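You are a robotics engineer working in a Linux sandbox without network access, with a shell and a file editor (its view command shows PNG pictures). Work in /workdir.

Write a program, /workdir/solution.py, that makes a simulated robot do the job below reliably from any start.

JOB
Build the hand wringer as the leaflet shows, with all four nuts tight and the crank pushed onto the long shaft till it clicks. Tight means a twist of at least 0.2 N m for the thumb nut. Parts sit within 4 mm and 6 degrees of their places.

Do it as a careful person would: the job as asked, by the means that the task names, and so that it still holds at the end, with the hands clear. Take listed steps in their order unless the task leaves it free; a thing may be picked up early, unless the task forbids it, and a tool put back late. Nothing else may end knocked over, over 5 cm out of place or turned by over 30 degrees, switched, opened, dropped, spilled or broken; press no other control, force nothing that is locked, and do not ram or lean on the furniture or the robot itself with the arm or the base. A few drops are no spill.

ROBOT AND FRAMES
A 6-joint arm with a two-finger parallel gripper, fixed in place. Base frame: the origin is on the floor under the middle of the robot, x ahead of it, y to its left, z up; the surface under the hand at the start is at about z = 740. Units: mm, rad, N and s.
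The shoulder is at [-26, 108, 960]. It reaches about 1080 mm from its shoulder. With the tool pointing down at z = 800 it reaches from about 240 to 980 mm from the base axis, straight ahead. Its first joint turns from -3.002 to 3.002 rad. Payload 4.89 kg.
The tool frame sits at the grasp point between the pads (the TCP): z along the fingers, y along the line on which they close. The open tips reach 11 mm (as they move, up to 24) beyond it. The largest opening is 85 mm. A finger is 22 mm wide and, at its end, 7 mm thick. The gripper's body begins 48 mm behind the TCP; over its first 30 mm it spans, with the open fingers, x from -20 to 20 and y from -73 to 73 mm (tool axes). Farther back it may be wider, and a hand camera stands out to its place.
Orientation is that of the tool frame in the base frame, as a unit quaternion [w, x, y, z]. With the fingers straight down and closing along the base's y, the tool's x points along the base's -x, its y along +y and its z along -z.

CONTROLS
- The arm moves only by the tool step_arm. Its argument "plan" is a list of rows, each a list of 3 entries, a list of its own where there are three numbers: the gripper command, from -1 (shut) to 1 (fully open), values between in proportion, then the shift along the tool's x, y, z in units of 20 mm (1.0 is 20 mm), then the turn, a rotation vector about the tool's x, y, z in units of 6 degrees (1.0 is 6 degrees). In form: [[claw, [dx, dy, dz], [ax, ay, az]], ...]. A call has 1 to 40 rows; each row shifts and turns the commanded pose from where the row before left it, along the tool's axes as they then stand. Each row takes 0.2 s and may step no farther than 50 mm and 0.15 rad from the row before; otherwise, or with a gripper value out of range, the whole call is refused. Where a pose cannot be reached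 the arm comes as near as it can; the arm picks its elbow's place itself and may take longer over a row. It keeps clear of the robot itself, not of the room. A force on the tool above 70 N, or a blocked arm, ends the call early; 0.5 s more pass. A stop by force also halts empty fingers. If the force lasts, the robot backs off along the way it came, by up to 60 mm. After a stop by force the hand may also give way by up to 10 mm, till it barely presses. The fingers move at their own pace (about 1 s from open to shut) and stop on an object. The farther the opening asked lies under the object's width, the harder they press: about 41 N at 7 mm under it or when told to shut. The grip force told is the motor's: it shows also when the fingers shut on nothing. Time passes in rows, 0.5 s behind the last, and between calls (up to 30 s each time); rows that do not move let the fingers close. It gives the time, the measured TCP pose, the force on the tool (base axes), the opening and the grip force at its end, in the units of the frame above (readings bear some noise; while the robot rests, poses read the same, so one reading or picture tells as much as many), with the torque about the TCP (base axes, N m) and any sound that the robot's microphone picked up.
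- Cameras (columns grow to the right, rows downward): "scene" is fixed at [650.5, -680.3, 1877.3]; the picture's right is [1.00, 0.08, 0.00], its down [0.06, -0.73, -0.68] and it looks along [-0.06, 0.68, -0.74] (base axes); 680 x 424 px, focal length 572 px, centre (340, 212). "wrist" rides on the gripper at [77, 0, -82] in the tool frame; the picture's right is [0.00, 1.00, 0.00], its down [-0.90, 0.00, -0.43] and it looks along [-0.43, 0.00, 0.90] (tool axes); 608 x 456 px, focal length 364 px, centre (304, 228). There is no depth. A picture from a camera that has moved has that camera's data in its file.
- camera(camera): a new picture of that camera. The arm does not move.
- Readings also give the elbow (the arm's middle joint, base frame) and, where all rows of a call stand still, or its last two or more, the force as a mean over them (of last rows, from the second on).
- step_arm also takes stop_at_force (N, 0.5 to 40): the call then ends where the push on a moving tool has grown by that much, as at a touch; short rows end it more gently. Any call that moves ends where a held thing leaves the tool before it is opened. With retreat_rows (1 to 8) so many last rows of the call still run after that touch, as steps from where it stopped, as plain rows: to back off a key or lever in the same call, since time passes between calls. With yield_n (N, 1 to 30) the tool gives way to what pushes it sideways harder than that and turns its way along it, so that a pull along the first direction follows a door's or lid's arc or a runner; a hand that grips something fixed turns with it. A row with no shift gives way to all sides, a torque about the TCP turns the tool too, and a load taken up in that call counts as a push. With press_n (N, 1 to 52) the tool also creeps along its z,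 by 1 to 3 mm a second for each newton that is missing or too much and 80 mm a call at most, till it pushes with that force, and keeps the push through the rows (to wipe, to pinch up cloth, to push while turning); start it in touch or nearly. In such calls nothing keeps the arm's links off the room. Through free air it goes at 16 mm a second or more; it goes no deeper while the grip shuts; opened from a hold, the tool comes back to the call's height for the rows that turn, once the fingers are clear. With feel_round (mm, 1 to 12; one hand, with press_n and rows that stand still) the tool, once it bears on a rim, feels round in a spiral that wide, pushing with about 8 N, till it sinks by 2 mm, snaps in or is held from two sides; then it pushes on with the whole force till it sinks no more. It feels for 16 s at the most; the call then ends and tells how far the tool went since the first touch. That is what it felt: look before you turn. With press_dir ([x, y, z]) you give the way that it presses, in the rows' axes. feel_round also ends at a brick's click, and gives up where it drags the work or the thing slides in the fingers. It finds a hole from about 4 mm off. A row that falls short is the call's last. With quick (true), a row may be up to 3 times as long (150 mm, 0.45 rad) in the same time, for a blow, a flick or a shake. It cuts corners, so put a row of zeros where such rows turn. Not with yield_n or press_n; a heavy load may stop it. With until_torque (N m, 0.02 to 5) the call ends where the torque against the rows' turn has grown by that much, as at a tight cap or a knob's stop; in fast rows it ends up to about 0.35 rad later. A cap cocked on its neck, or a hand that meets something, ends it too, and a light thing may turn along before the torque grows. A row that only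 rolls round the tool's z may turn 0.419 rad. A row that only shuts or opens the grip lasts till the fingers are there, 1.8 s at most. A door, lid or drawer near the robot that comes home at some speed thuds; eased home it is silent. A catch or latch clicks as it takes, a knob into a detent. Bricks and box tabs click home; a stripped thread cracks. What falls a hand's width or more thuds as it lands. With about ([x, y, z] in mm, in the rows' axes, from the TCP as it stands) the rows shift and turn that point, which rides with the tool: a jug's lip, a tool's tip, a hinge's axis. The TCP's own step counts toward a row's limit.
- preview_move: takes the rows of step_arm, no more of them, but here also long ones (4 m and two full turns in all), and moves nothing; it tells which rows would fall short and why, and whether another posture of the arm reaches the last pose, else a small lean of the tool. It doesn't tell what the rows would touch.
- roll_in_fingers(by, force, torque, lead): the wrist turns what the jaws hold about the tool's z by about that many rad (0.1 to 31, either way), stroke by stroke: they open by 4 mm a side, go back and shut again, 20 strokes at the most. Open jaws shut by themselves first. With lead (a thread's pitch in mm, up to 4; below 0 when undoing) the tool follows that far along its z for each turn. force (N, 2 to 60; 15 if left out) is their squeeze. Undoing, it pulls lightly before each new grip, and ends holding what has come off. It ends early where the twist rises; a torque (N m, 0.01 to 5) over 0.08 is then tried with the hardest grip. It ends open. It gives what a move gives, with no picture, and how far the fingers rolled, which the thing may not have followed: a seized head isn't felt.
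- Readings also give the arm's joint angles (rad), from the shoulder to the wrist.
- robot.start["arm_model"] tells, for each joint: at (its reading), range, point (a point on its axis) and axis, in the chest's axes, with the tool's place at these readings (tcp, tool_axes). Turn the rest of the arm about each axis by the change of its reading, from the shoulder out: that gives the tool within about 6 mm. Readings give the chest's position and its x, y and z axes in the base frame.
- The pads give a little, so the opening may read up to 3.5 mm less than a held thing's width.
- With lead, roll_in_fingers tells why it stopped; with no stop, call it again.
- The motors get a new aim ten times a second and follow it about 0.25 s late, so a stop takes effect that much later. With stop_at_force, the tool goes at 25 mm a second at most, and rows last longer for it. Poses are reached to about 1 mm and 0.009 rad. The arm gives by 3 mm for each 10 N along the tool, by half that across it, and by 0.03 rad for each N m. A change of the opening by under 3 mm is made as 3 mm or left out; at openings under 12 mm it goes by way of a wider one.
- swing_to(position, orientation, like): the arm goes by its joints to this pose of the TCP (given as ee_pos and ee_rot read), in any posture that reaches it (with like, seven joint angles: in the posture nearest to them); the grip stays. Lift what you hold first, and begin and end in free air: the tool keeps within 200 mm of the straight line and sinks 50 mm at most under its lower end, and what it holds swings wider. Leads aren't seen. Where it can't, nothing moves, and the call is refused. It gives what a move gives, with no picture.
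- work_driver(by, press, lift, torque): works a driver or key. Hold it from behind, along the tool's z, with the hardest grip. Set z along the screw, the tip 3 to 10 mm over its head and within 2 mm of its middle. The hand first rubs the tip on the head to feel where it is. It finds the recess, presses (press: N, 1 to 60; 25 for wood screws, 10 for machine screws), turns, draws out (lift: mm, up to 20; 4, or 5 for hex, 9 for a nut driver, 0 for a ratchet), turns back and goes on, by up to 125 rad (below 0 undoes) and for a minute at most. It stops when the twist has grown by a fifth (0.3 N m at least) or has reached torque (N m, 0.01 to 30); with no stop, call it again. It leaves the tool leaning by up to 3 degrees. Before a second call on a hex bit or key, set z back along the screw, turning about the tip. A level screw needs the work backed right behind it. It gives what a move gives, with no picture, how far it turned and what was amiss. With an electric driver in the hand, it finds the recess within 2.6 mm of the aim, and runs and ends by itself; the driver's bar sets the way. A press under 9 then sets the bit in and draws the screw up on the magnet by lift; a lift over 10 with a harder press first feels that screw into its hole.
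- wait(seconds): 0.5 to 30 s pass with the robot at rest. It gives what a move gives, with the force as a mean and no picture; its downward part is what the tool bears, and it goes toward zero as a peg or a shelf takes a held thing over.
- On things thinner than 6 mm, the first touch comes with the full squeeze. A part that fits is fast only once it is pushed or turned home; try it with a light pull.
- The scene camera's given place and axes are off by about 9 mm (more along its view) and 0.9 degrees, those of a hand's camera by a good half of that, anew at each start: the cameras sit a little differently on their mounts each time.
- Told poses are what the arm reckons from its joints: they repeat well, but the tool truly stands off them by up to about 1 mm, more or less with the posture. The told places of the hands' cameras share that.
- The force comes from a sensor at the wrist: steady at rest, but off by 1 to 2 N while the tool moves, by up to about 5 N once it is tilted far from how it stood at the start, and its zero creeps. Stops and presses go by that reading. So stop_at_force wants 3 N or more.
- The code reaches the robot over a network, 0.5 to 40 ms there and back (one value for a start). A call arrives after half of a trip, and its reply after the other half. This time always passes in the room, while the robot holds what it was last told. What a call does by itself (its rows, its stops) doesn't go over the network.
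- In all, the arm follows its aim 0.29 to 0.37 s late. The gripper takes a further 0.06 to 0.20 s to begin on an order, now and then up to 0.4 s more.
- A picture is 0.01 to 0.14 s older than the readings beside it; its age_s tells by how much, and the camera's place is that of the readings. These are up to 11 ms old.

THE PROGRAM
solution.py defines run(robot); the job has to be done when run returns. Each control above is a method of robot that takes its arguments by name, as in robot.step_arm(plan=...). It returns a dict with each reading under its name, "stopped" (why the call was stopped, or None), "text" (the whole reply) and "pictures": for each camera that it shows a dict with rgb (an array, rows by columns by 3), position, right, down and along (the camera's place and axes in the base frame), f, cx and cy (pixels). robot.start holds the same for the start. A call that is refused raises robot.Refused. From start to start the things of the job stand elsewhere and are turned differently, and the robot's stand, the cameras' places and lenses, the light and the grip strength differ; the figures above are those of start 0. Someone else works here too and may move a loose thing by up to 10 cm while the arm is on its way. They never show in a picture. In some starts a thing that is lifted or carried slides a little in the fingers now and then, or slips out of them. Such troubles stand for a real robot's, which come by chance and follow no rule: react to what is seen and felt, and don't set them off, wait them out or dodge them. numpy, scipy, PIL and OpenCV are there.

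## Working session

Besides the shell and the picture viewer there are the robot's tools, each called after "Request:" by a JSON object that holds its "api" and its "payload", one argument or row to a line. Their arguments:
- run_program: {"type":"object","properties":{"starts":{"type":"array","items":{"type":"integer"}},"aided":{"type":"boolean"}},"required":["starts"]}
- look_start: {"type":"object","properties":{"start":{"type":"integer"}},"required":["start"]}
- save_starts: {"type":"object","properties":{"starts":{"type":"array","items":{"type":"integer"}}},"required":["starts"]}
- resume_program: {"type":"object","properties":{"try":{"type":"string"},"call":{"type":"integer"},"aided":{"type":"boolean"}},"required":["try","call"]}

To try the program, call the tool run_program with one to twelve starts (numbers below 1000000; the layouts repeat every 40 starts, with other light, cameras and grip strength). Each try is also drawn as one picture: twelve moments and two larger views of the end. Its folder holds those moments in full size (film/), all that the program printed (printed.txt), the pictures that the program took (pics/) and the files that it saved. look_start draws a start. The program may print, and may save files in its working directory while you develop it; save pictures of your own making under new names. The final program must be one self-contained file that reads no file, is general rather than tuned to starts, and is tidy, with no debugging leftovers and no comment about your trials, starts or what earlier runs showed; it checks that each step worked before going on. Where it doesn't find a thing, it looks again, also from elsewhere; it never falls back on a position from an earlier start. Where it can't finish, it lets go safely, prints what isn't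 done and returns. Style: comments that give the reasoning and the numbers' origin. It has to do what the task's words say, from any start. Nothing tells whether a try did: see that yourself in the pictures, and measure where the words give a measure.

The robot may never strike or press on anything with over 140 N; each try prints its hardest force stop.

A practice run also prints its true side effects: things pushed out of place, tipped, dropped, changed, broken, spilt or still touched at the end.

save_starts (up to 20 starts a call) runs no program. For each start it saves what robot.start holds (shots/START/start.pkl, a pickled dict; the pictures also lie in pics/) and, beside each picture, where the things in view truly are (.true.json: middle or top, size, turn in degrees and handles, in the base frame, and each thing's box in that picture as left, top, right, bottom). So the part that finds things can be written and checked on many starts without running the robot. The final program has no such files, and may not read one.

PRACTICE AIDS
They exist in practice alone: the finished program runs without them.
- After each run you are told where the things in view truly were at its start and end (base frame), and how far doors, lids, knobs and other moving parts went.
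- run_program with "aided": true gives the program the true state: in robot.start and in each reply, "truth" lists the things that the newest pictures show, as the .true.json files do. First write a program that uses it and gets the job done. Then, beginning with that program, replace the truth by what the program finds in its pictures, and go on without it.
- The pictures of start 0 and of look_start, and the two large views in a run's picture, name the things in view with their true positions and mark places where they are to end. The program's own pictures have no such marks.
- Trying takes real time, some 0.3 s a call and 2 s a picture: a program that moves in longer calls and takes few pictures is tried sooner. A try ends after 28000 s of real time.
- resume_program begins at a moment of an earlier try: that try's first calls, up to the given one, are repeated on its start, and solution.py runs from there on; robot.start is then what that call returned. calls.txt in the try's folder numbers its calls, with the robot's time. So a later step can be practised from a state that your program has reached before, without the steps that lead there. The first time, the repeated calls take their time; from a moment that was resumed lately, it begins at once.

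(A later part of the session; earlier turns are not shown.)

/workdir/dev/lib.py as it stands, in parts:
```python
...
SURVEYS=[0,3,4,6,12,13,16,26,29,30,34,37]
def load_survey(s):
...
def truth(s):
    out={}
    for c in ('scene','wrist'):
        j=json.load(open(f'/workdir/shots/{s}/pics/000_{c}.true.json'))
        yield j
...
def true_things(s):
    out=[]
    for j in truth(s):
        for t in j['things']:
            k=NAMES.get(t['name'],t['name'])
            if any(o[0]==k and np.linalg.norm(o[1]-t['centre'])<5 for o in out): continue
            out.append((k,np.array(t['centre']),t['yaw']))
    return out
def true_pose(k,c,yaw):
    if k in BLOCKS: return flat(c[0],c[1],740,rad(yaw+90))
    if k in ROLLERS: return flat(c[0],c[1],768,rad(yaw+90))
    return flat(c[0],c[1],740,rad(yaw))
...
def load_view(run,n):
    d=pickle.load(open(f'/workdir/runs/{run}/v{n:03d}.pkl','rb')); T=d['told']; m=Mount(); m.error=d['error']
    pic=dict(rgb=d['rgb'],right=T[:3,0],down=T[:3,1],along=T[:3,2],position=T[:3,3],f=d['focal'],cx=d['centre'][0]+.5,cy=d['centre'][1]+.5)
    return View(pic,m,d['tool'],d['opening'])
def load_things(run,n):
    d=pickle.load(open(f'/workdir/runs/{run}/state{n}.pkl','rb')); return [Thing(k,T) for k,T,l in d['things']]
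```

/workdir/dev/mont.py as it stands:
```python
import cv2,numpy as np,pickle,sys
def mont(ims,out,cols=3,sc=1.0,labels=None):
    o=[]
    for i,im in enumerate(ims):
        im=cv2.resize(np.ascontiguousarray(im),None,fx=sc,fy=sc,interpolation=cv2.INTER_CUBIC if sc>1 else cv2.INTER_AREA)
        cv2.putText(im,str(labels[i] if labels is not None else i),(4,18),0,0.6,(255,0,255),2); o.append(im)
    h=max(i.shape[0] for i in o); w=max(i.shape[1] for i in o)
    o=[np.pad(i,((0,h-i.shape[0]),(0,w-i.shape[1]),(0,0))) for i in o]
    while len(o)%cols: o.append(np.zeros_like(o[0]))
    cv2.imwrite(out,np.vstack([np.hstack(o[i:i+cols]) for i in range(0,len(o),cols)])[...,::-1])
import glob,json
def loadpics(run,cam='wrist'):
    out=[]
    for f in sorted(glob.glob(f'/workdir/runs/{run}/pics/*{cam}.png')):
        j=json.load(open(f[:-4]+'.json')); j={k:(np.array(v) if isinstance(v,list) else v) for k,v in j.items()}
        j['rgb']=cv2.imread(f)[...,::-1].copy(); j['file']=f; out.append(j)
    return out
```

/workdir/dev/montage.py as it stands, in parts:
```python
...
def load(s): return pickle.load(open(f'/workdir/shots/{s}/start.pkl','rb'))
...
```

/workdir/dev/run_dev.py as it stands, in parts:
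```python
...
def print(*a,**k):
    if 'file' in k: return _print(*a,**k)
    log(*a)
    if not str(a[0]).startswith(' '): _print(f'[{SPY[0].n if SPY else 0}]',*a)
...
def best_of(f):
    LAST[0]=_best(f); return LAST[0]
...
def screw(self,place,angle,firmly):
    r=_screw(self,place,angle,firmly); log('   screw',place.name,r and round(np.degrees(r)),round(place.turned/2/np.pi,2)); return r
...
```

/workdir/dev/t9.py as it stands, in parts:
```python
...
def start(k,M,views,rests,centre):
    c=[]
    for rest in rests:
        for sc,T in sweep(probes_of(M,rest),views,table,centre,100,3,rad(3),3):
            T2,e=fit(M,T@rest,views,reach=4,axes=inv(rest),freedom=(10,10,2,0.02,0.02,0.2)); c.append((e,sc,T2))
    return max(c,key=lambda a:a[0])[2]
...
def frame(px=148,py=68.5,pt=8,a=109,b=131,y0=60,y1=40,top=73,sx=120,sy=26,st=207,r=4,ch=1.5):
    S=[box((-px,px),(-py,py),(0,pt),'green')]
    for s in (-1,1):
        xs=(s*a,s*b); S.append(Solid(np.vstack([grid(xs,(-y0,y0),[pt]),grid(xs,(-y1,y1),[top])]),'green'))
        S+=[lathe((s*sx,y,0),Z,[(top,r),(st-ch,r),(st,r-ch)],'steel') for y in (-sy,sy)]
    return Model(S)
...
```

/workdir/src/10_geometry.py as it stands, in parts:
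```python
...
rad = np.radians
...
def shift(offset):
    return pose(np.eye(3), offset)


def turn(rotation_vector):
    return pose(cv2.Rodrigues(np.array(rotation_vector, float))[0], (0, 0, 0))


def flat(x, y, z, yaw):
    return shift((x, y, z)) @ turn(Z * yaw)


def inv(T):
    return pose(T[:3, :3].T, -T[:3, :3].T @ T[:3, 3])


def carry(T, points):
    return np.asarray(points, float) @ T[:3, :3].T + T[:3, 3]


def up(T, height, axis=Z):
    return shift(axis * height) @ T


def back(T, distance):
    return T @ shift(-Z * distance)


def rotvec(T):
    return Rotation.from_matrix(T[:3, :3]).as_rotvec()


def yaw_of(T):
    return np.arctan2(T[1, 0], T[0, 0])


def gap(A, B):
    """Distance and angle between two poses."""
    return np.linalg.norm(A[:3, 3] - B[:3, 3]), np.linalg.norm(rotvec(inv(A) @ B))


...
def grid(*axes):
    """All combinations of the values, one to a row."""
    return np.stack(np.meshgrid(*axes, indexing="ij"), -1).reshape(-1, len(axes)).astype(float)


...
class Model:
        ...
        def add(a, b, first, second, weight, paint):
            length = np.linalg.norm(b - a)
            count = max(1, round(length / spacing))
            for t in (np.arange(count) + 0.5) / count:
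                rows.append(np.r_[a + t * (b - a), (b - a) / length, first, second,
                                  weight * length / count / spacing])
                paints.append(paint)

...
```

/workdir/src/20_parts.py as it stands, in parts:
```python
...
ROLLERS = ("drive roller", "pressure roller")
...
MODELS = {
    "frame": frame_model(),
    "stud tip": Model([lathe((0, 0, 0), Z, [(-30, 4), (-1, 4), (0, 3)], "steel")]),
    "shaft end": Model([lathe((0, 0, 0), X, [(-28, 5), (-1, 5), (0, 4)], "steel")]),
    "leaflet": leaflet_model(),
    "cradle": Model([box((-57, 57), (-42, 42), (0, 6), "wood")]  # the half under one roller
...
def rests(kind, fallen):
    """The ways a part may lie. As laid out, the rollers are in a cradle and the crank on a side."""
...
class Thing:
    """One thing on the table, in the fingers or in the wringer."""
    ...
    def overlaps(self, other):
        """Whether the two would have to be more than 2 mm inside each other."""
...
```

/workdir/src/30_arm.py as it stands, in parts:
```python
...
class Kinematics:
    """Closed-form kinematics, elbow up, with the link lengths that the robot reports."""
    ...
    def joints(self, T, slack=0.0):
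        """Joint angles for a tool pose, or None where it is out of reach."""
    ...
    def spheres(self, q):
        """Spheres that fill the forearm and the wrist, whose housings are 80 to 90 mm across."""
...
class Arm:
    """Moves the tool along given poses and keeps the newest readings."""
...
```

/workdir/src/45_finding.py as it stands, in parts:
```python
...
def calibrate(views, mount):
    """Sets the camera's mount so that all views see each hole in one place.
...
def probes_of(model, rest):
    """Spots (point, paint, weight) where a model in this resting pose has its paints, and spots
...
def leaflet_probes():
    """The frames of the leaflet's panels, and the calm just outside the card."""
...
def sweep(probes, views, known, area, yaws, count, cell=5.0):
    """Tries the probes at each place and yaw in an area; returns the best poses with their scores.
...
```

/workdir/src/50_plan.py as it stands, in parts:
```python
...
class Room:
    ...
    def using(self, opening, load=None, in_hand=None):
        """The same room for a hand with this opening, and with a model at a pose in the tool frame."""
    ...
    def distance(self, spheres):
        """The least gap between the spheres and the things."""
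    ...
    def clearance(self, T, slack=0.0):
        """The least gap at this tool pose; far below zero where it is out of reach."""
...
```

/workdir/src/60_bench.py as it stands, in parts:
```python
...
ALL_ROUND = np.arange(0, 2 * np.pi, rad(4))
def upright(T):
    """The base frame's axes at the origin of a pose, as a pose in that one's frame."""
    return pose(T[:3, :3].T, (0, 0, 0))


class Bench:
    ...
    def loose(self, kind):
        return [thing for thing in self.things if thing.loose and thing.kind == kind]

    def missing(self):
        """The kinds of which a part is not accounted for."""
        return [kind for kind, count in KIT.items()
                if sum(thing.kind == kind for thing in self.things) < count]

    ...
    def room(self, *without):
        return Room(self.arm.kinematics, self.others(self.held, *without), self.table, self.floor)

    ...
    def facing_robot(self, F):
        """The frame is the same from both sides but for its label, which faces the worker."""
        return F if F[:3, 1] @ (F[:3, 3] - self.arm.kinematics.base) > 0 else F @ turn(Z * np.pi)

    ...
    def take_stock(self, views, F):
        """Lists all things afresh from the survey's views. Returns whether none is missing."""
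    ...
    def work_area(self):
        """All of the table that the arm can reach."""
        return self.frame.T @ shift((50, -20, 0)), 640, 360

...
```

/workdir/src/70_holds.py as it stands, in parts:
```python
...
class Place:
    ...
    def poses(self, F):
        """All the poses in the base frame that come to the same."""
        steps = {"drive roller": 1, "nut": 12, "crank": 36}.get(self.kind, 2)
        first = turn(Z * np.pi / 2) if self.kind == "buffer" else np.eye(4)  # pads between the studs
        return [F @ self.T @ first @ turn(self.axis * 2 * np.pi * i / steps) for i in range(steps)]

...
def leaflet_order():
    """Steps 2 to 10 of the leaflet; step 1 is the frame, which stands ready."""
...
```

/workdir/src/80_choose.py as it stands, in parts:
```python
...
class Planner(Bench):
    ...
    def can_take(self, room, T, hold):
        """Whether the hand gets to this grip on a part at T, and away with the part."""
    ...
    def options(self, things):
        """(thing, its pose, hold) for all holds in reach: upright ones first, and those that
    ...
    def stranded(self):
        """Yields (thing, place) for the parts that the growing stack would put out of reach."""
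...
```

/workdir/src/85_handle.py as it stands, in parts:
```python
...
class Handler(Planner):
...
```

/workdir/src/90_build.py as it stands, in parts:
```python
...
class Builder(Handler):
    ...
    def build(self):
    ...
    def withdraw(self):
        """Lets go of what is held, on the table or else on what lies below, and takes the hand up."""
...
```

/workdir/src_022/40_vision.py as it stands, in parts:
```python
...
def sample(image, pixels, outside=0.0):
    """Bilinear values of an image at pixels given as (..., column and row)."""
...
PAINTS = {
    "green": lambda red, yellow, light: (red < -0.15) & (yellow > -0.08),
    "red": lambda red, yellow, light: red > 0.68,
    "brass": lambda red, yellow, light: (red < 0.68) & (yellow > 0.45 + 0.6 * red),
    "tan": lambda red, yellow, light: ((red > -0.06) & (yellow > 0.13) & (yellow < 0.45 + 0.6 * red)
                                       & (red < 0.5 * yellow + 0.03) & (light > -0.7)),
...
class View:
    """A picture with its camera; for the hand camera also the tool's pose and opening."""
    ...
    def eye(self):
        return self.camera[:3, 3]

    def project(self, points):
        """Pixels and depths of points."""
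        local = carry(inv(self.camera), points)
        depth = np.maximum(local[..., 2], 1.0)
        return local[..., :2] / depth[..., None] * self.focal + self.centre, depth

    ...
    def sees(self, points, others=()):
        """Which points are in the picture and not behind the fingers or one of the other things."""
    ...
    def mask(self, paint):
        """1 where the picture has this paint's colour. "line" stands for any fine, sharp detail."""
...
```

```bash
cd /workdir && cat > dev/dry.py <<'EOF'
"""Planner dry run: ideal robot, no pictures.  usage: dry.py state0.pkl ..."""
from lib import *
import os,traceback
class Fake:
    class Refused(Exception): pass
def blank(d):
    b=Builder.__new__(Builder); a=Arm.__new__(Arm); a.robot=b.robot=Fake(); a.kinematics=Kinematics.__new__(Kinematics); a.kinematics.__dict__.update(d['K'])
    a.T=a.aim=d['aim']; a.opening=a.width=85; a.grasp=None; a.heard='snap'; a.stopped=None; a.torque=np.zeros(3); b.arm=a; a.rows=0; a.bad=[]
    b.table=d['table']; b.table_top=ConvexHull(d['hull']); b.lens=d['lens']; b.floor=None; b.held=b.in_hand=b.lost_at=None; b.failed=[]; b.things=[]
    for k,T,l in d['things']:
        t=Thing(k,T); t.loose=l; b.things.append(t)
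    b.frame=[t for t in b.things if t.kind=='frame'][0]; b.places=leaflet_order(); b.notes=[]; return b
def follow(self,poses,**k):
    for A,B in zip([self.aim]+poses,poses):
        d,ang=gap(A,B); st=inv(A)@B; roll=d<1e-6 and np.linalg.norm(rotvec(st)[:2])<1e-8
        if d>50 or ang>(0.419 if roll else 0.15): self.bad.append(f'row {d:.0f} {ang:.2f}')
        if self.kinematics.joints(B,0.09) is None: self.bad.append('reach')
    self.rows+=len(poses)+3; self.T=self.aim=poses[-1]; self.heard='snap'; self.width=self.opening if self.opening>self.hw else self.hw
    self.stopped='torque' if k.get('until_torque') and self.opening==0 else None
    return True
Arm.follow=follow; Arm.hw=0
def picture(self):
    if self.held: self.held.T=self.arm.T@self.in_hand
Bench.picture=picture; Bench.review=lambda s,v:None; Handler.measure=lambda s,v:None
def fit(m,T,*a,**k): return T,0.9
_take=Handler.take
def take(self,thing,T,hold):
    self.arm.hw=hold.width
    if hold.cost>0.45: self.notes.append(f'{thing.kind}:{np.degrees(hold.lean):.0f}°')
    return _take(self,thing,T,hold)
Handler.take=take
_sd=Handler.set_down
def set_down(self,spot):
    self.notes.append(f'MOVE {self.held.kind}'); _sd(self,spot)
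Handler.set_down=set_down
_sf=Builder.stroke_for
def stroke_for(self,place):
    r=_sf(self,place); self.arm.hw=24; n=f'span{np.degrees(r[0]):.0f}/{np.degrees(r[2].lean):.0f}'
    if r[2].lean or r[0]<rad(200): self.notes+=[n]*(n not in self.notes)
    return r
Builder.stroke_for=stroke_for
Builder.survey=lambda s:None
def tighten(self,nuts):
    for _ in range(2): [self.screw(p,2.5,True) for p in nuts]
    self.tight=True
Builder.tighten=tighten
def dry(d,name,prepare=None):
    b=blank(d); t=time.process_time()
    if prepare: prepare(b)
    Builder.persist=lambda s,f,*a:f(*a)
    try: b.build(); b.withdraw(); r='ok'
    except Trouble as e: r='FAIL '+str(e)
    print(name,r,b.notes,set(b.arm.bad) or '','rows',b.arm.rows,'cpu',round(time.process_time()-t),flush=True); return b
if __name__=='__main__':
    for f in sys.argv[1:]: dry(pickle.load(open(f,'rb')),f.split('/')[-2] if 'state' in f else f)
EOF
cat > dev/mkstates.py <<'EOF'
from lib import *
import os
os.makedirs('/workdir/layouts',exist_ok=True)
for s in map(int,sys.argv[1:]):
    F,vs,mount,st=load_survey(s)
    class R: start=st
    b=Bench(R); b.mount=mount; b.table,mis=calibrate(vs,mount)
    ok=b.take_stock(vs,flat(*F[:2,3],b.table,yaw_of(F)))
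    hull=np.vstack([carry(t.T,t.model.corners)[:,:2] for t in b.things if t.kind!='leaflet'])
    pickle.dump(dict(things=[(t.kind,t.T,t.loose) for t in b.things],table=b.table,hull=hull,lens=b.lens,K=b.arm.kinematics.__dict__,aim=vs[-1].tool),open(f'/workdir/layouts/{s}.pkl','wb'))
    print(s,ok,b.missing(),round(mis,2),end='; ')
EOF
export OMP_NUM_THREADS=1 OPENBLAS_NUM_THREADS=1
(python dev/mkstates.py 0 3 4 6 12 13 &  python dev/mkstates.py 16 26 29 30 34 37; wait); echo
(timeout 450 python dev/dry.py layouts/{0,4,6,12,13,16}.pkl & timeout 450 python dev/dry.py layouts/{26,29,30,34,37,3}.pkl; wait) 2>&1 | tail -30
```

```text
16 True [] 0.31; 26 True [] 0.26; 29 True [] 0.29; 30 True [] 0.2; 34 True [] 0.24; 37 False [] 0.25; 0 True [] 0.31; 3 True [] 0.22; 4 True [] 0.32; 6 True [] 0.29; 12 True [] 0.24; 13 True [] 0.37; 
    try: b.build(); b.withdraw(); r='ok'
         ~~~~~~~^^
  File "/workdir/src/90_build.py", line 326, in build
    self.persist(self.fill, place)
    ~~~~~~~~~~~~^^^^^^^^^^^^^^^^^^
  File "/workdir/dev/dry.py", line 50, in <lambda>
    Builder.persist=lambda s,f,*a:f(*a)
                                  ~^^^^
  File "/workdir/src/90_build.py", line 175, in fill
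    place.done = place.kind == "crank" or self.is_seated(place, thing, goal)
                                          ~~~~~~~~~~~~~~^^^^^^^^^^^^^^^^^^^^
  File "/workdir/src/90_build.py", line 142, in is_seated
    T, score = best_of(fit(thing.model, up(seat, height), views, self.others(thing), 2.0,
               ~~~~~~~^^^^^^^^^^^^^^^^^^^^^^^^^^^^^^^^^^^^^^^^^^^^^^^^^^^^^^^^^^^^^^^^^^^
                           (2, 2, 5, 0.03, 0.03, 0.03)) for height in heights)
                           ^^^^^^^^^^^^^^^^^^^^^^^^^^^^^^^^^^^^^^^^^^^^^^^^^^^
  File "/workdir/src/45_finding.py", line 139, in best_of
    return max(fits, key=lambda found: found[1])
  File "/workdir/src/90_build.py", line 142, in <genexpr>
    T, score = best_of(fit(thing.model, up(seat, height), views, self.others(thing), 2.0,
                       ~~~^^^^^^^^^^^^^^^^^^^^^^^^^^^^^^^^^^^^^^^^^^^^^^^^^^^^^^^^^^^^^^^
                           (2, 2, 5, 0.03, 0.03, 0.03)) for height in heights)
                           ^^^^^^^^^^^^^^^^^^^^^^^^^^^^
  File "/workdir/src/45_finding.py", line 119, in fit
    contours = [Contour(model, T, view, others, stage) for view in views]
                ~~~~~~~^^^^^^^^^^^^^^^^^^^^^^^^^^^^^^^
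  File "/workdir/src/45_finding.py", line 54, in __init__
    eye = carry(inv(T), view.eye)
                        ^^^^^^^^
AttributeError: 'NoneType' object has no attribute 'eye'
```

```bash
cd /workdir && sed -i 's/^def fit(m,T,\*a,\*\*k): return T,0.9/import lib; lib.fit=lambda m,T,*a,**k:(T,0.9)/' dev/dry.py
export OMP_NUM_THREADS=1 OPENBLAS_NUM_THREADS=1
(timeout 550 python dev/dry.py layouts/{0,4,6,12,13,16}.pkl & timeout 550 python dev/dry.py layouts/{26,29,30,34,37,3}.pkl; wait) 2>&1 | tail -30
```

```text
layouts/0.pkl ok []  rows 5337 cpu 17
layouts/26.pkl ok ['pan:-40°', 'MOVE pan']  rows 5432 cpu 20
layouts/29.pkl FAIL there is no clear way ['upper block:-30°', 'MOVE upper block', 'pan:-30°', 'MOVE pan'] {'reach'} rows 474 cpu 6
layouts/4.pkl ok []  rows 5351 cpu 15
layouts/30.pkl ok ['pan:-20°', 'MOVE pan', 'middle block:50°', 'MOVE middle block', 'span100/-6']  rows 6123 cpu 18
layouts/6.pkl ok ['top bar:0°']  rows 5400 cpu 17
layouts/34.pkl ok []  rows 5321 cpu 16
layouts/37.pkl FAIL no hold on the pan is in reach []  rows 0 cpu 2
layouts/12.pkl ok ['upper block:-20°', 'MOVE upper block', 'buffer:-30°', 'MOVE buffer']  rows 5585 cpu 18
layouts/3.pkl ok ['pan:-20°', 'MOVE pan']  rows 5437 cpu 20
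layouts/13.pkl ok ['buffer:-40°', 'MOVE buffer', 'pan:-40°', 'MOVE pan']  rows 5609 cpu 22
layouts/16.pkl FAIL no hold on the upper block is in reach ['MOVE pan']  rows 1689 cpu 23
```

```bash
cd /workdir && cat > dev/t20.py <<'EOF'
from lib import *
for s in (37,29,13):
    F,vs,mount,st=load_survey(s)
    class R: start=st
    b=Bench(R); b.mount=mount; b.table,mis=calibrate(vs,mount); ok=b.take_stock(vs,flat(*F[:2,3],b.table,yaw_of(F)))
    th=[t for t in b.things if t.kind!='leaflet']
    for T,sc in sweep(leaflet_probes(), vs, th,(b.frame.T @ shift((-50, 240, 0)), 550, 170), rad(np.arange(-45, 46, 2)), 5)[:3]:
        T2,s2=fit(MODELS['leaflet'],T,vs,[b.frame],6,axes=upright(T)); L=Thing('leaflet',T2)
        print(s,round(sc,2),round(s2,2),np.round((inv(b.frame.T)@T2)[:2,3]),round(np.degrees(yaw_of(inv(b.frame.T)@T2))),[t.kind for t in th if L.overlaps(t)])
    if s==37: mont([v.rgb for v in vs],'/workdir/view/s37.png',3)
EOF
python dev/t20.py
```

```text
37 0.26 0.2 [393. 107.] 8 ['pan']
37 0.26 0.17 [359.  91.] 7 ['pan']
37 0.24 0.1 [448. 126.] 12 ['pan']
29 0.22 0.82 [-196.  223.] 4 []
29 0.21 0.66 [-123.  228.] 4 []
29 0.2 0.7 [-237.  219.] 4 []
13 0.34 0.77 [-295.  206.] -17 []
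13 0.31 0.41 [-258.  195.] -17 []
13 0.29 0.37 [-194.  172.] -18 []
```

View /workdir/view/s37.png

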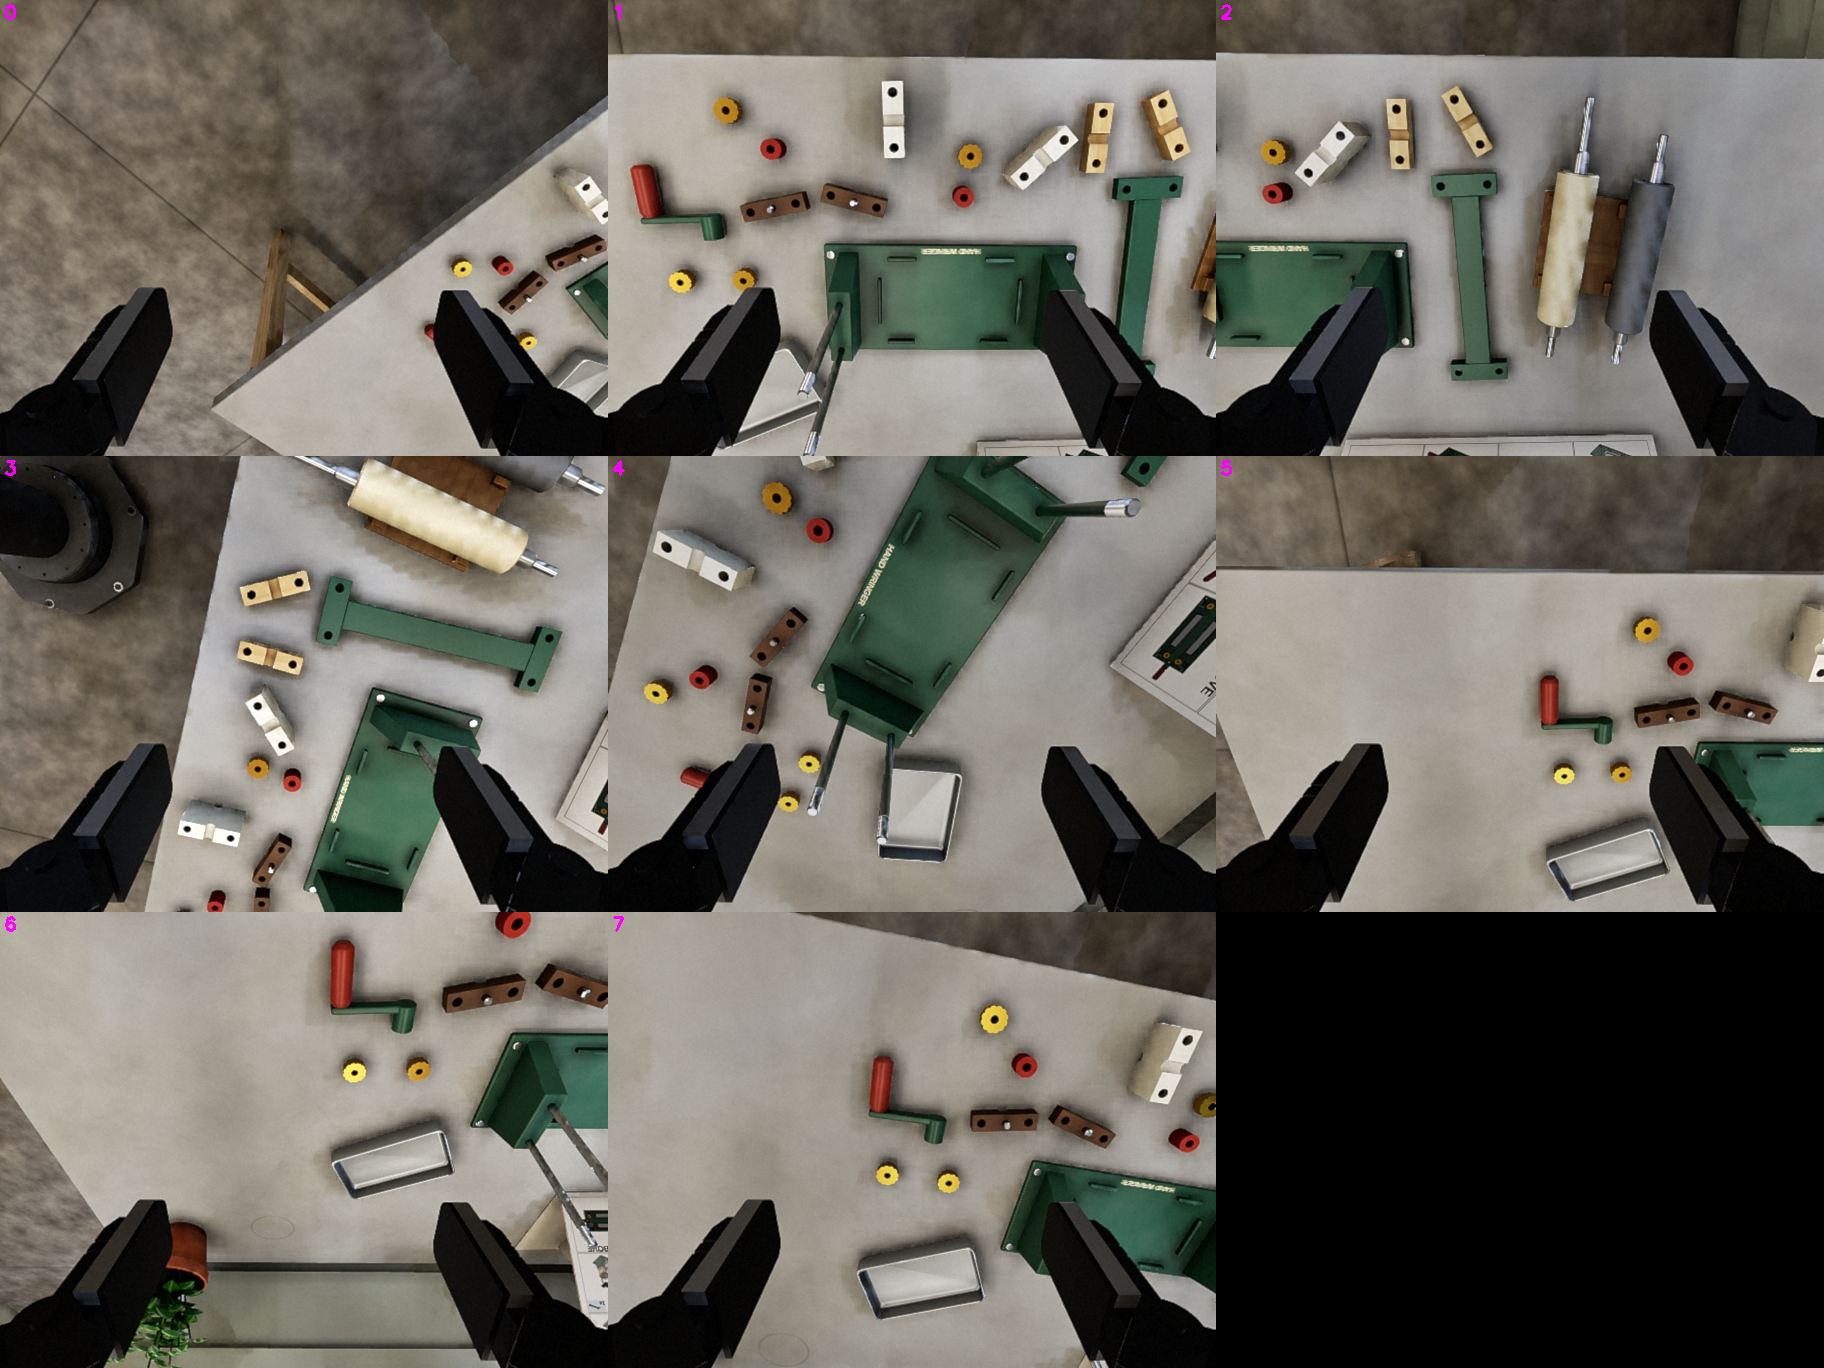

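```bash
cd /workdir && cat > dev/top.py <<'EOF'
from lib import *
def top(b,extra=(),sc=0.7):
    im=np.full((int(800*sc),int(1400*sc),3),255,np.uint8); Fi=inv(b.frame.T)
    f=lambda P:np.int32((carry(Fi,P)[...,:2]*(1,-1)+(700,420))*sc)
    for r in (400,600,800,900,1000): cv2.circle(im,tuple(f(b.arm.kinematics.base)),int(r*sc),(200,200,200)); 
    cv2.circle(im,tuple(f(b.arm.kinematics.base)),8,(0,0,0),-1)
    P=b.table_top.points[b.table_top.vertices]; cv2.polylines(im,[f(np.c_[P,np.full(len(P),740)])],True,(0,200,200))
    for t in list(b.things)+list(extra):
        for s in t.model.solids: cv2.polylines(im,[cv2.convexHull(f(carry(t.T,s.points)))],True,(255,0,0) if t in extra else (0,0,255) if t.loose else (0,120,0))
        cv2.putText(im,t.kind[:5],tuple(f(t.middle)),0,0.35,(0,0,0))
    return im
EOF
cat > dev/t21.py <<'EOF'
from dry import *
from top import top
ims=[]
for s in (29,37,16):
    b=dry(pickle.load(open(f'/workdir/layouts/{s}.pkl','rb')),s); ims.append(top(b))
    K=b.arm.kinematics; print(' frame out',np.linalg.norm((b.frame.T[:3,3]-K.base)[:2]).round(), 'held',b.held and b.held.kind, 'aim',np.round((inv(b.frame.T)@b.arm.aim)[:3,3]),K.joints(b.arm.aim))
mont(ims,'/workdir/view/top.png',2)
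EOF
python dev/t21.py
```

```text
29 FAIL there is no clear way ['upper block:-30°', 'MOVE upper block', 'pan:-30°', 'MOVE pan'] {'reach'} rows 474 cpu 10
 frame out 849.0 held None aim [ 10.  48. 125.] None
37 FAIL no hold on the pan is in reach []  rows 0 cpu 2
 frame out 858.0 held None aim [ 317. -174.  307.] [ 0.01  0.86  0.58  1.43  1.58 -0.95]
16 FAIL no hold on the upper block is in reach ['MOVE pan']  rows 1689 cpu 21
 frame out 800.0 held None aim [-120.    0.  269.] [ 0.63  0.75  0.87  1.62  1.57 -0.15]
```

View /workdir/view/top.png

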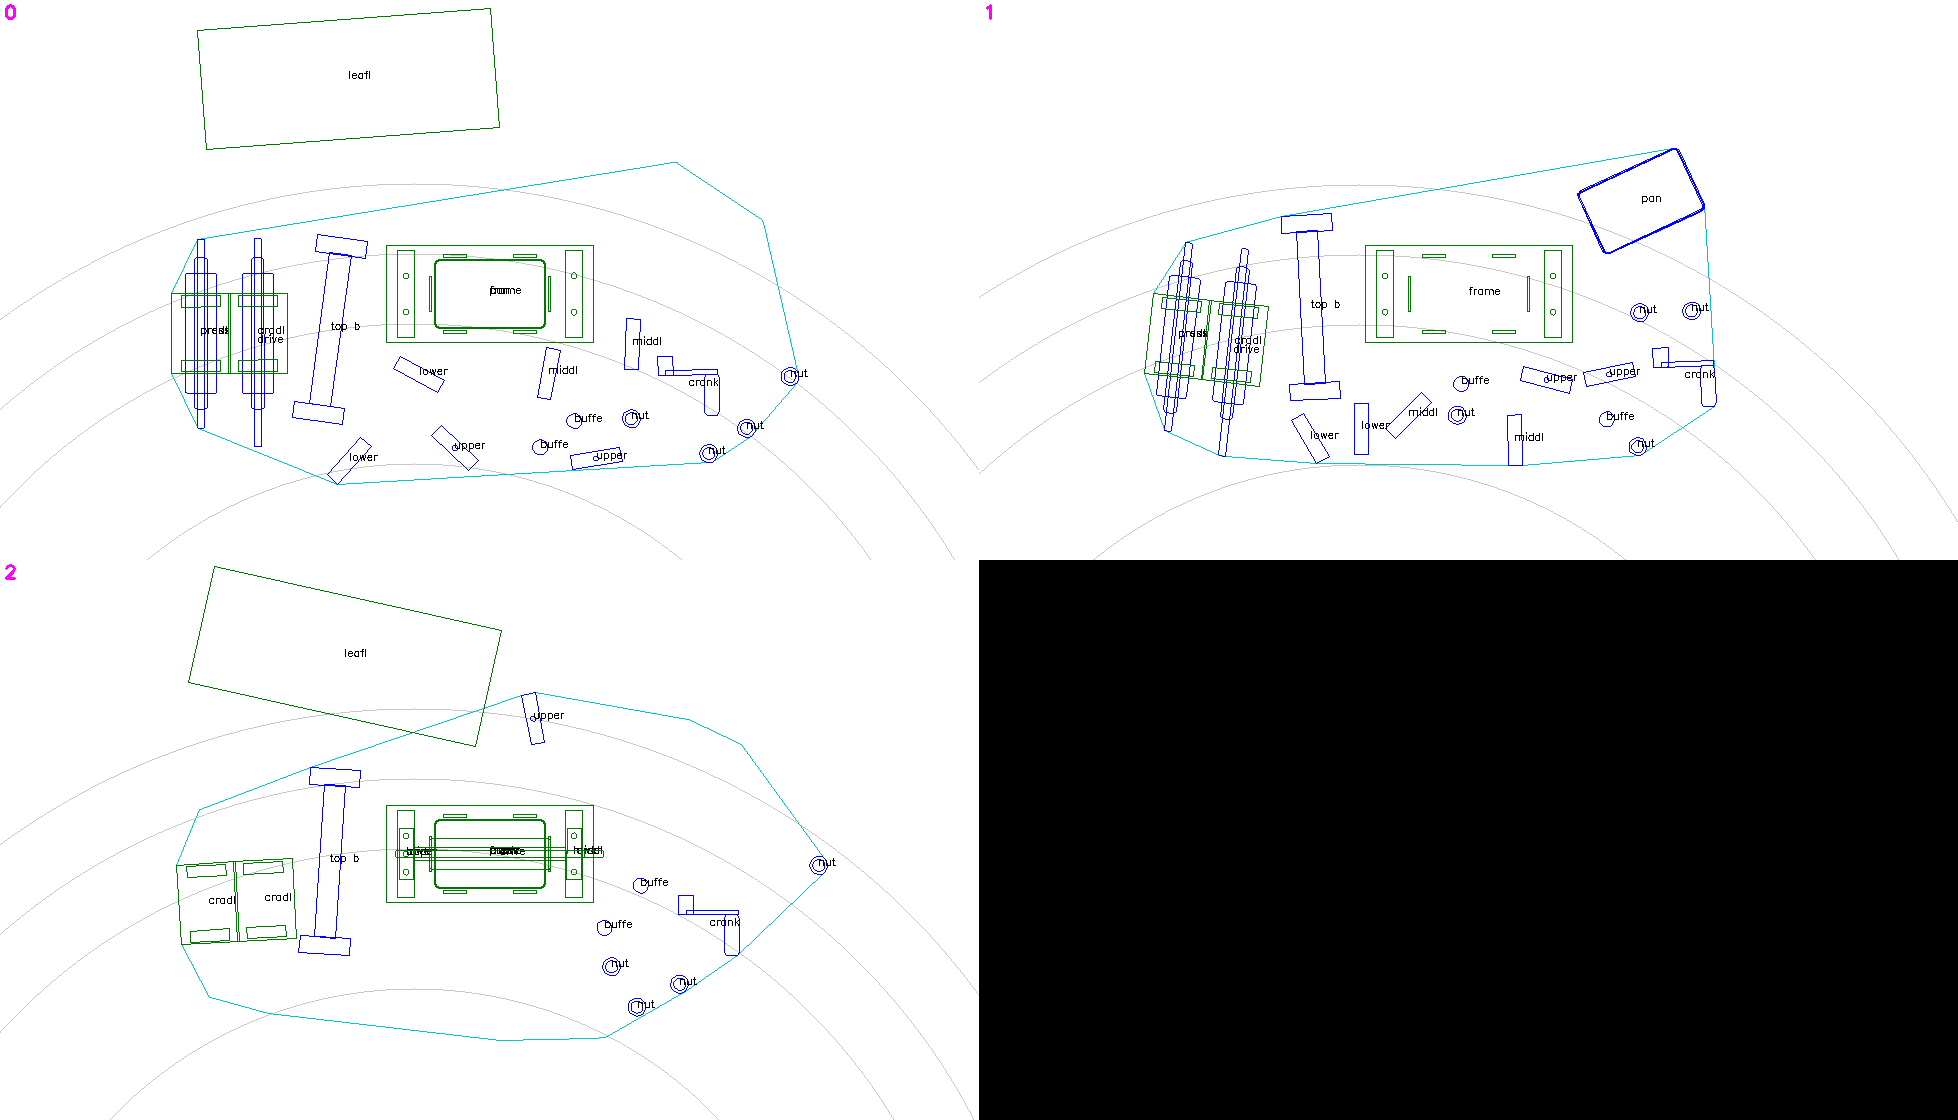

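```bash
cd /workdir && cat > dev/t22.py <<'EOF'
from dry import *
b=blank(pickle.load(open(f'/workdir/layouts/16.pkl','rb')))
t=max(b.loose('upper block'),key=lambda t:(inv(b.frame.T)@t.T)[1,3]); room=b.room(t); K=b.arm.kinematics
print([(x.kind,p.name) for x,p in b.stranded()], np.linalg.norm((t.T[:3,3]-K.base)[:2]))
seen=set()
for _,T,h in b.options([t])[:60]:
    g=T@h.T; o=room.using(h.opening); s=room.using(h.width)
    key=(round(np.degrees(h.lean)),tuple(h.across),round(h.T[0,3]))
    if key in seen: continue
    seen.add(key)
    q=K.joints(g)
    print(key,[round(o.clearance(back(g,d))) for d in (0,15,35,75)],[round(s.clearance(up(g,d))) for d in (0,15,35)],'arm',round(o.distance(K.spheres(q))),b.can_take(room,T,h))
EOF
python dev/t22.py
```

```text
[('upper block', 'right upper block')] 1000.2098416085479
(-30, (np.float64(0.0), np.float64(1.0), np.float64(0.0)), 5) [-39, -38, -23, 8] [-39, -39, -24] arm -39 False
(30, (np.float64(-0.0), np.float64(-1.0), np.float64(-0.0)), 5) [-39, -38, -23, 16] [-39, -39, -24] arm -39 False
(-40, (np.float64(0.0), np.float64(1.0), np.float64(0.0)), 2) [-21, -16, -11, -11] [-21, -21, -21] arm -21 False
(-20, (np.float64(0.0), np.float64(1.0), np.float64(0.0)), -33) [-24, -11, 7, 4] [-24, -11, 8] arm -24 False
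(40, (np.float64(-0.0), np.float64(-1.0), np.float64(-0.0)), 2) [-21, -16, -11, -11] [-21, -21, -21] arm -21 False
(20, (np.float64(-0.0), np.float64(-1.0), np.float64(-0.0)), -33) [-24, -11, 8, 23] [-24, -11, 8] arm -24 False
(-50, (np.float64(0.0), np.float64(1.0), np.float64(0.0)), 0) [-30, -26, -27, -27] [-30, -30, -22] arm -30 False
(-30, (np.float64(0.0), np.float64(1.0), np.float64(0.0)), 18) [-35, -38, -28, 10] [-35, -35, -22] arm -35 False
(-30, (np.float64(0.0), np.float64(1.0), np.float64(0.0)), -36) [-9, -4, -3, -3] [-9, -9, -2] arm -9 False
(50, (np.float64(-0.0), np.float64(-1.0), np.float64(-0.0)), 0) [-30, -26, -27, -27] [-30, -30, -22] arm -30 False
(30, (np.float64(-0.0), np.float64(-1.0), np.float64(-0.0)), -36) [-9, -4, -3, -3] [-9, -9, -2] arm -9 False
(30, (np.float64(-0.0), np.float64(-1.0), np.float64(-0.0)), 18) [-35, -38, -28, 10] [-35, -35, -22] arm -35 False
(-60, (np.float64(0.0), np.float64(1.0), np.float64(0.0)), -2) [-28, -37, -36, -28] [-28, -28, -28] arm -28 False
(-40, (np.float64(0.0), np.float64(1.0), np.float64(0.0)), 15) [-33, -24, -11, -4] [-33, -33, -33] arm -33 False
(-40, (np.float64(0.0), np.float64(1.0), np.float64(0.0)), -39) [-24, -23, -19, -19] [-24, -19, -16] arm -24 False
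(60, (np.float64(-0.0), np.float64(-1.0), np.float64(-0.0)), -2) [-28, -37, -36, -28] [-28, -28, -28] arm -28 False
(40, (np.float64(-0.0), np.float64(-1.0), np.float64(-0.0)), -39) [-24, -23, -19, -19] [-24, -19, -16] arm -24 False
(40, (np.float64(-0.0), np.float64(-1.0), np.float64(-0.0)), 15) [-33, -24, -11, -4] [-33, -33, -33] arm -33 False
(-50, (np.float64(0.0), np.float64(1.0), np.float64(0.0)), 13) [-28, -30, -23, -21] [-28, -28, -20] arm -28 False
(-50, (np.float64(0.0), np.float64(1.0), np.float64(0.0)), -41) [-38, -39, -29, -28] [-38, -38, -27] arm -38 False
(50, (np.float64(-0.0), np.float64(-1.0), np.float64(-0.0)), -41) [-38, -39, -29, -28] [-38, -38, -27] arm -38 False
(50, (np.float64(-0.0), np.float64(-1.0), np.float64(-0.0)), 13) [-28, -30, -23, -21] [-28, -28, -20] arm -28 False
(-60, (np.float64(0.0), np.float64(1.0), np.float64(0.0)), 11) [-25, -28, -39, -28] [-25, -23, -23] arm -25 False
(-60, (np.float64(0.0), np.float64(1.0), np.float64(0.0)), -43) [-29, -29, -29, -29] [-29, -29, -29] arm -27 False
(60, (np.float64(-0.0), np.float64(-1.0), np.float64(-0.0)), -43) [-29, -29, -29, -29] [-29, -29, -29] arm -27 False
(60, (np.float64(-0.0), np.float64(-1.0), np.float64(-0.0)), 11) [-25, -28, -39, -28] [-25, -23, -23] arm -25 False
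```

```bash
cd /workdir && cat > dev/mklayouts.py <<'EOF'
from lib import *
for s in map(int,sys.argv[1:]):
    st=pickle.load(open(f'/workdir/shots/{s}/start.pkl','rb'))
    class R: start=st
    b=Bench(R); v=View(st['pictures']['scene']); j=next(truth(s))
    key=[k for k in j['things'][0] if 'box' in k][0]
    P=np.array([t['centre'] for t in j['things']]); U=np.array([np.reshape(t[key],(2,2)).mean(0) for t in j['things']])-0.5
    def res(p):
        v.mount.error=shift(p[:3])@turn(p[3:]); return np.r_[(v.project(P)[0]-U).ravel(),p[:3]/9,p[3:]/0.015]
    r=least_squares(res,np.zeros(6),loss='soft_l1',x_scale=[9,9,9,.01,.01,.01]); res(r.x)
    th=[]
    for k,c,y in true_things(s):
        T=true_pose(k,c,y)
        if k in ROLLERS: T=flat(c[0],c[1],768,rad(y-90))@shift(X*-13.5*(k=='drive roller'))
        th.append(Thing(k,T))
    m=MODELS['frame']
    c=sweep(probes_of(m,np.eye(4)),[v],th,(flat(550,0,740,0),450,900),ALL_ROUND[:45],2,cell=6.0)
    F,fs=best_of(fit(m,T,[v],th,8,axes=upright(T)) for T,_ in c); F=b.facing_robot(F); b.frame=Thing('frame',F); th.append(b.frame)
    m=MODELS['crank']
    c=[(T@rest,sc) for rest in rests('crank',False) for T,sc in sweep(probes_of(m,rest),[v],th,b.work_area(),ALL_ROUND,2)]
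    C,cs=best_of((lambda f:(f[0],f[1]+sc))(fit(m,T,[v],th,6,axes=upright(T))) for T,sc in c); th.append(Thing('crank',C))
    th+=[Thing("cradle",flat(*t.T[:2,3],740,yaw_of(t.T))) for t in th if t.kind in ROLLERS]
    hull=np.vstack([carry(t.T,t.model.corners)[:,:2] for t in th])
    m=MODELS['leaflet']
    c=sweep(leaflet_probes(),[v],th,(F@shift((-50,240,0)),550,170),rad(np.arange(-45,46,2)),12)
    L,ls=best_of(fit(m,T,[v],th,14,axes=upright(T)) for T,_ in c)
    if ls>0.5: th.append(Thing('leaflet',L))
    pickle.dump(dict(things=[(t.kind,t.T,t.loose) for t in th],table=740.,hull=hull,lens=b.lens,K=b.arm.kinematics.__dict__,aim=b.arm.T),open(f'/workdir/layouts/t{s}.pkl','wb'))
    print(f'{s}: {fs:.2f} {cs:.2f} {ls:.2f} out {np.linalg.norm((F[:3,3]-b.arm.kinematics.base)[:2]):.0f}',end=' | ',flush=True)
EOF
export OMP_NUM_THREADS=1 OPENBLAS_NUM_THREADS=1
(python dev/mklayouts.py $(seq 0 19) & python dev/mklayouts.py $(seq 20 39); wait) 2>&1 | tail -20
```

```text
0: 0.84 1.52 0.77 out 711 | 20: 0.80 1.47 0.75 out 844 | 1: 0.82 1.40 0.78 out 613 | 21: 0.83 1.50 0.76 out 760 | 2: 0.81 1.45 0.74 out 694 | 22: 0.82 1.50 0.73 out 761 | 3: 0.83 1.51 0.81 out 752 | 23: 0.81 1.45 0.78 out 744 | 4: 0.83 1.46 0.74 out 677 | 24: 0.83 1.50 0.76 out 646 | 5: 0.82 1.45 0.74 out 623 | 25: 0.81 1.25 0.70 out 727 | 6: 0.82 1.46 0.70 out 633 | 26: 0.83 1.39 0.76 out 801 | 7: 0.84 1.45 0.83 out 751 | 27: 0.82 1.52 0.74 out 742 | 8: 0.79 1.38 0.77 out 800 | 28: 0.83 1.35 0.74 out 653 | 9: 0.80 1.34 0.71 out 745 | 29: 0.84 1.31 0.75 out 853 | 10: 0.81 1.40 0.75 out 794 | 30: 0.82 1.46 0.74 out 850 | 11: 0.82 1.51 0.75 out 650 | 31: 0.82 1.42 0.74 out 744 | 12: 0.82 1.47 0.76 out 745 | 32: 0.84 1.22 0.82 out 675 | 13: 0.81 1.33 0.70 out 843 | 33: 0.81 1.51 0.76 out 675 | 14: 0.83 1.40 0.66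 out 696 | 34: 0.82 1.51 0.72 out 742 | 15: 0.80 1.43 0.73 out 792 | 35: 0.81 1.25 0.74 out 743 | 16: 0.80 1.38 0.75 out 799 | 36: 0.83 1.28 0.70 out 797 | 17: 0.83 1.49 0.74 out 742 | 37: 0.81 1.52 0.75 out 857 | 18: 0.83 1.51 0.77 out 800 | 38: 0.81 1.38 0.72 out 697 | Traceback (most recent call last):
  File "/workdir/dev/mklayouts.py", line 7, in <module>
    P=np.array([t['centre'] for t in j['things']]); U=np.array([np.reshape(t[key],(2,2)).mean(0) for t in j['things']])-0.5
                                                                           ~^^^^^
KeyError: 'box'
19: 0.82 1.51 0.77 out 694 | 
```

```bash
cd /workdir && cat > dev/t23.py <<'EOF'
from lib import *
PAINTS['table']=lambda red,yellow,light:(abs(red)<0.07)&(abs(yellow)<0.1)&(light>-0.4)
ims=[]
for run in ['022_start1','022_start2','022_start3','022_start7']+SURVEYS:
    if isinstance(run,str):
        vs=[load_view(run,n) for n in range(1,9)]; th=load_things(run,0)
    else:
        F,vs,mount,st=load_survey(run); calibrate(vs,mount); th=[Thing(k,T) for k,T,l in pickle.load(open(f'/workdir/layouts/{run}.pkl','rb'))['things']]
    F=[t for t in th if t.kind=='frame'][0].T
    xs,ys=np.arange(-700,800,15),np.arange(-450,400,15); spots=carry(F,grid(xs,ys,[0]))
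    votes=sum(v.sees(spots,th)*(2*sample(v.mask('table'),v.project(spots)[0])-1) for v in vs).reshape(len(xs),-1).T[::-1]
    im=np.zeros(votes.shape+(3,),np.uint8); im[votes>0.5]=(0,120,0); im[votes>1.5]=(0,255,0); im[votes<-0.5]=(200,0,0)
    ims.append(cv2.resize(im,None,fx=3,fy=3,interpolation=0))
mont(ims,'/workdir/view/table.png',4)
EOF
python dev/t23.py
```

```text
(no output)
```

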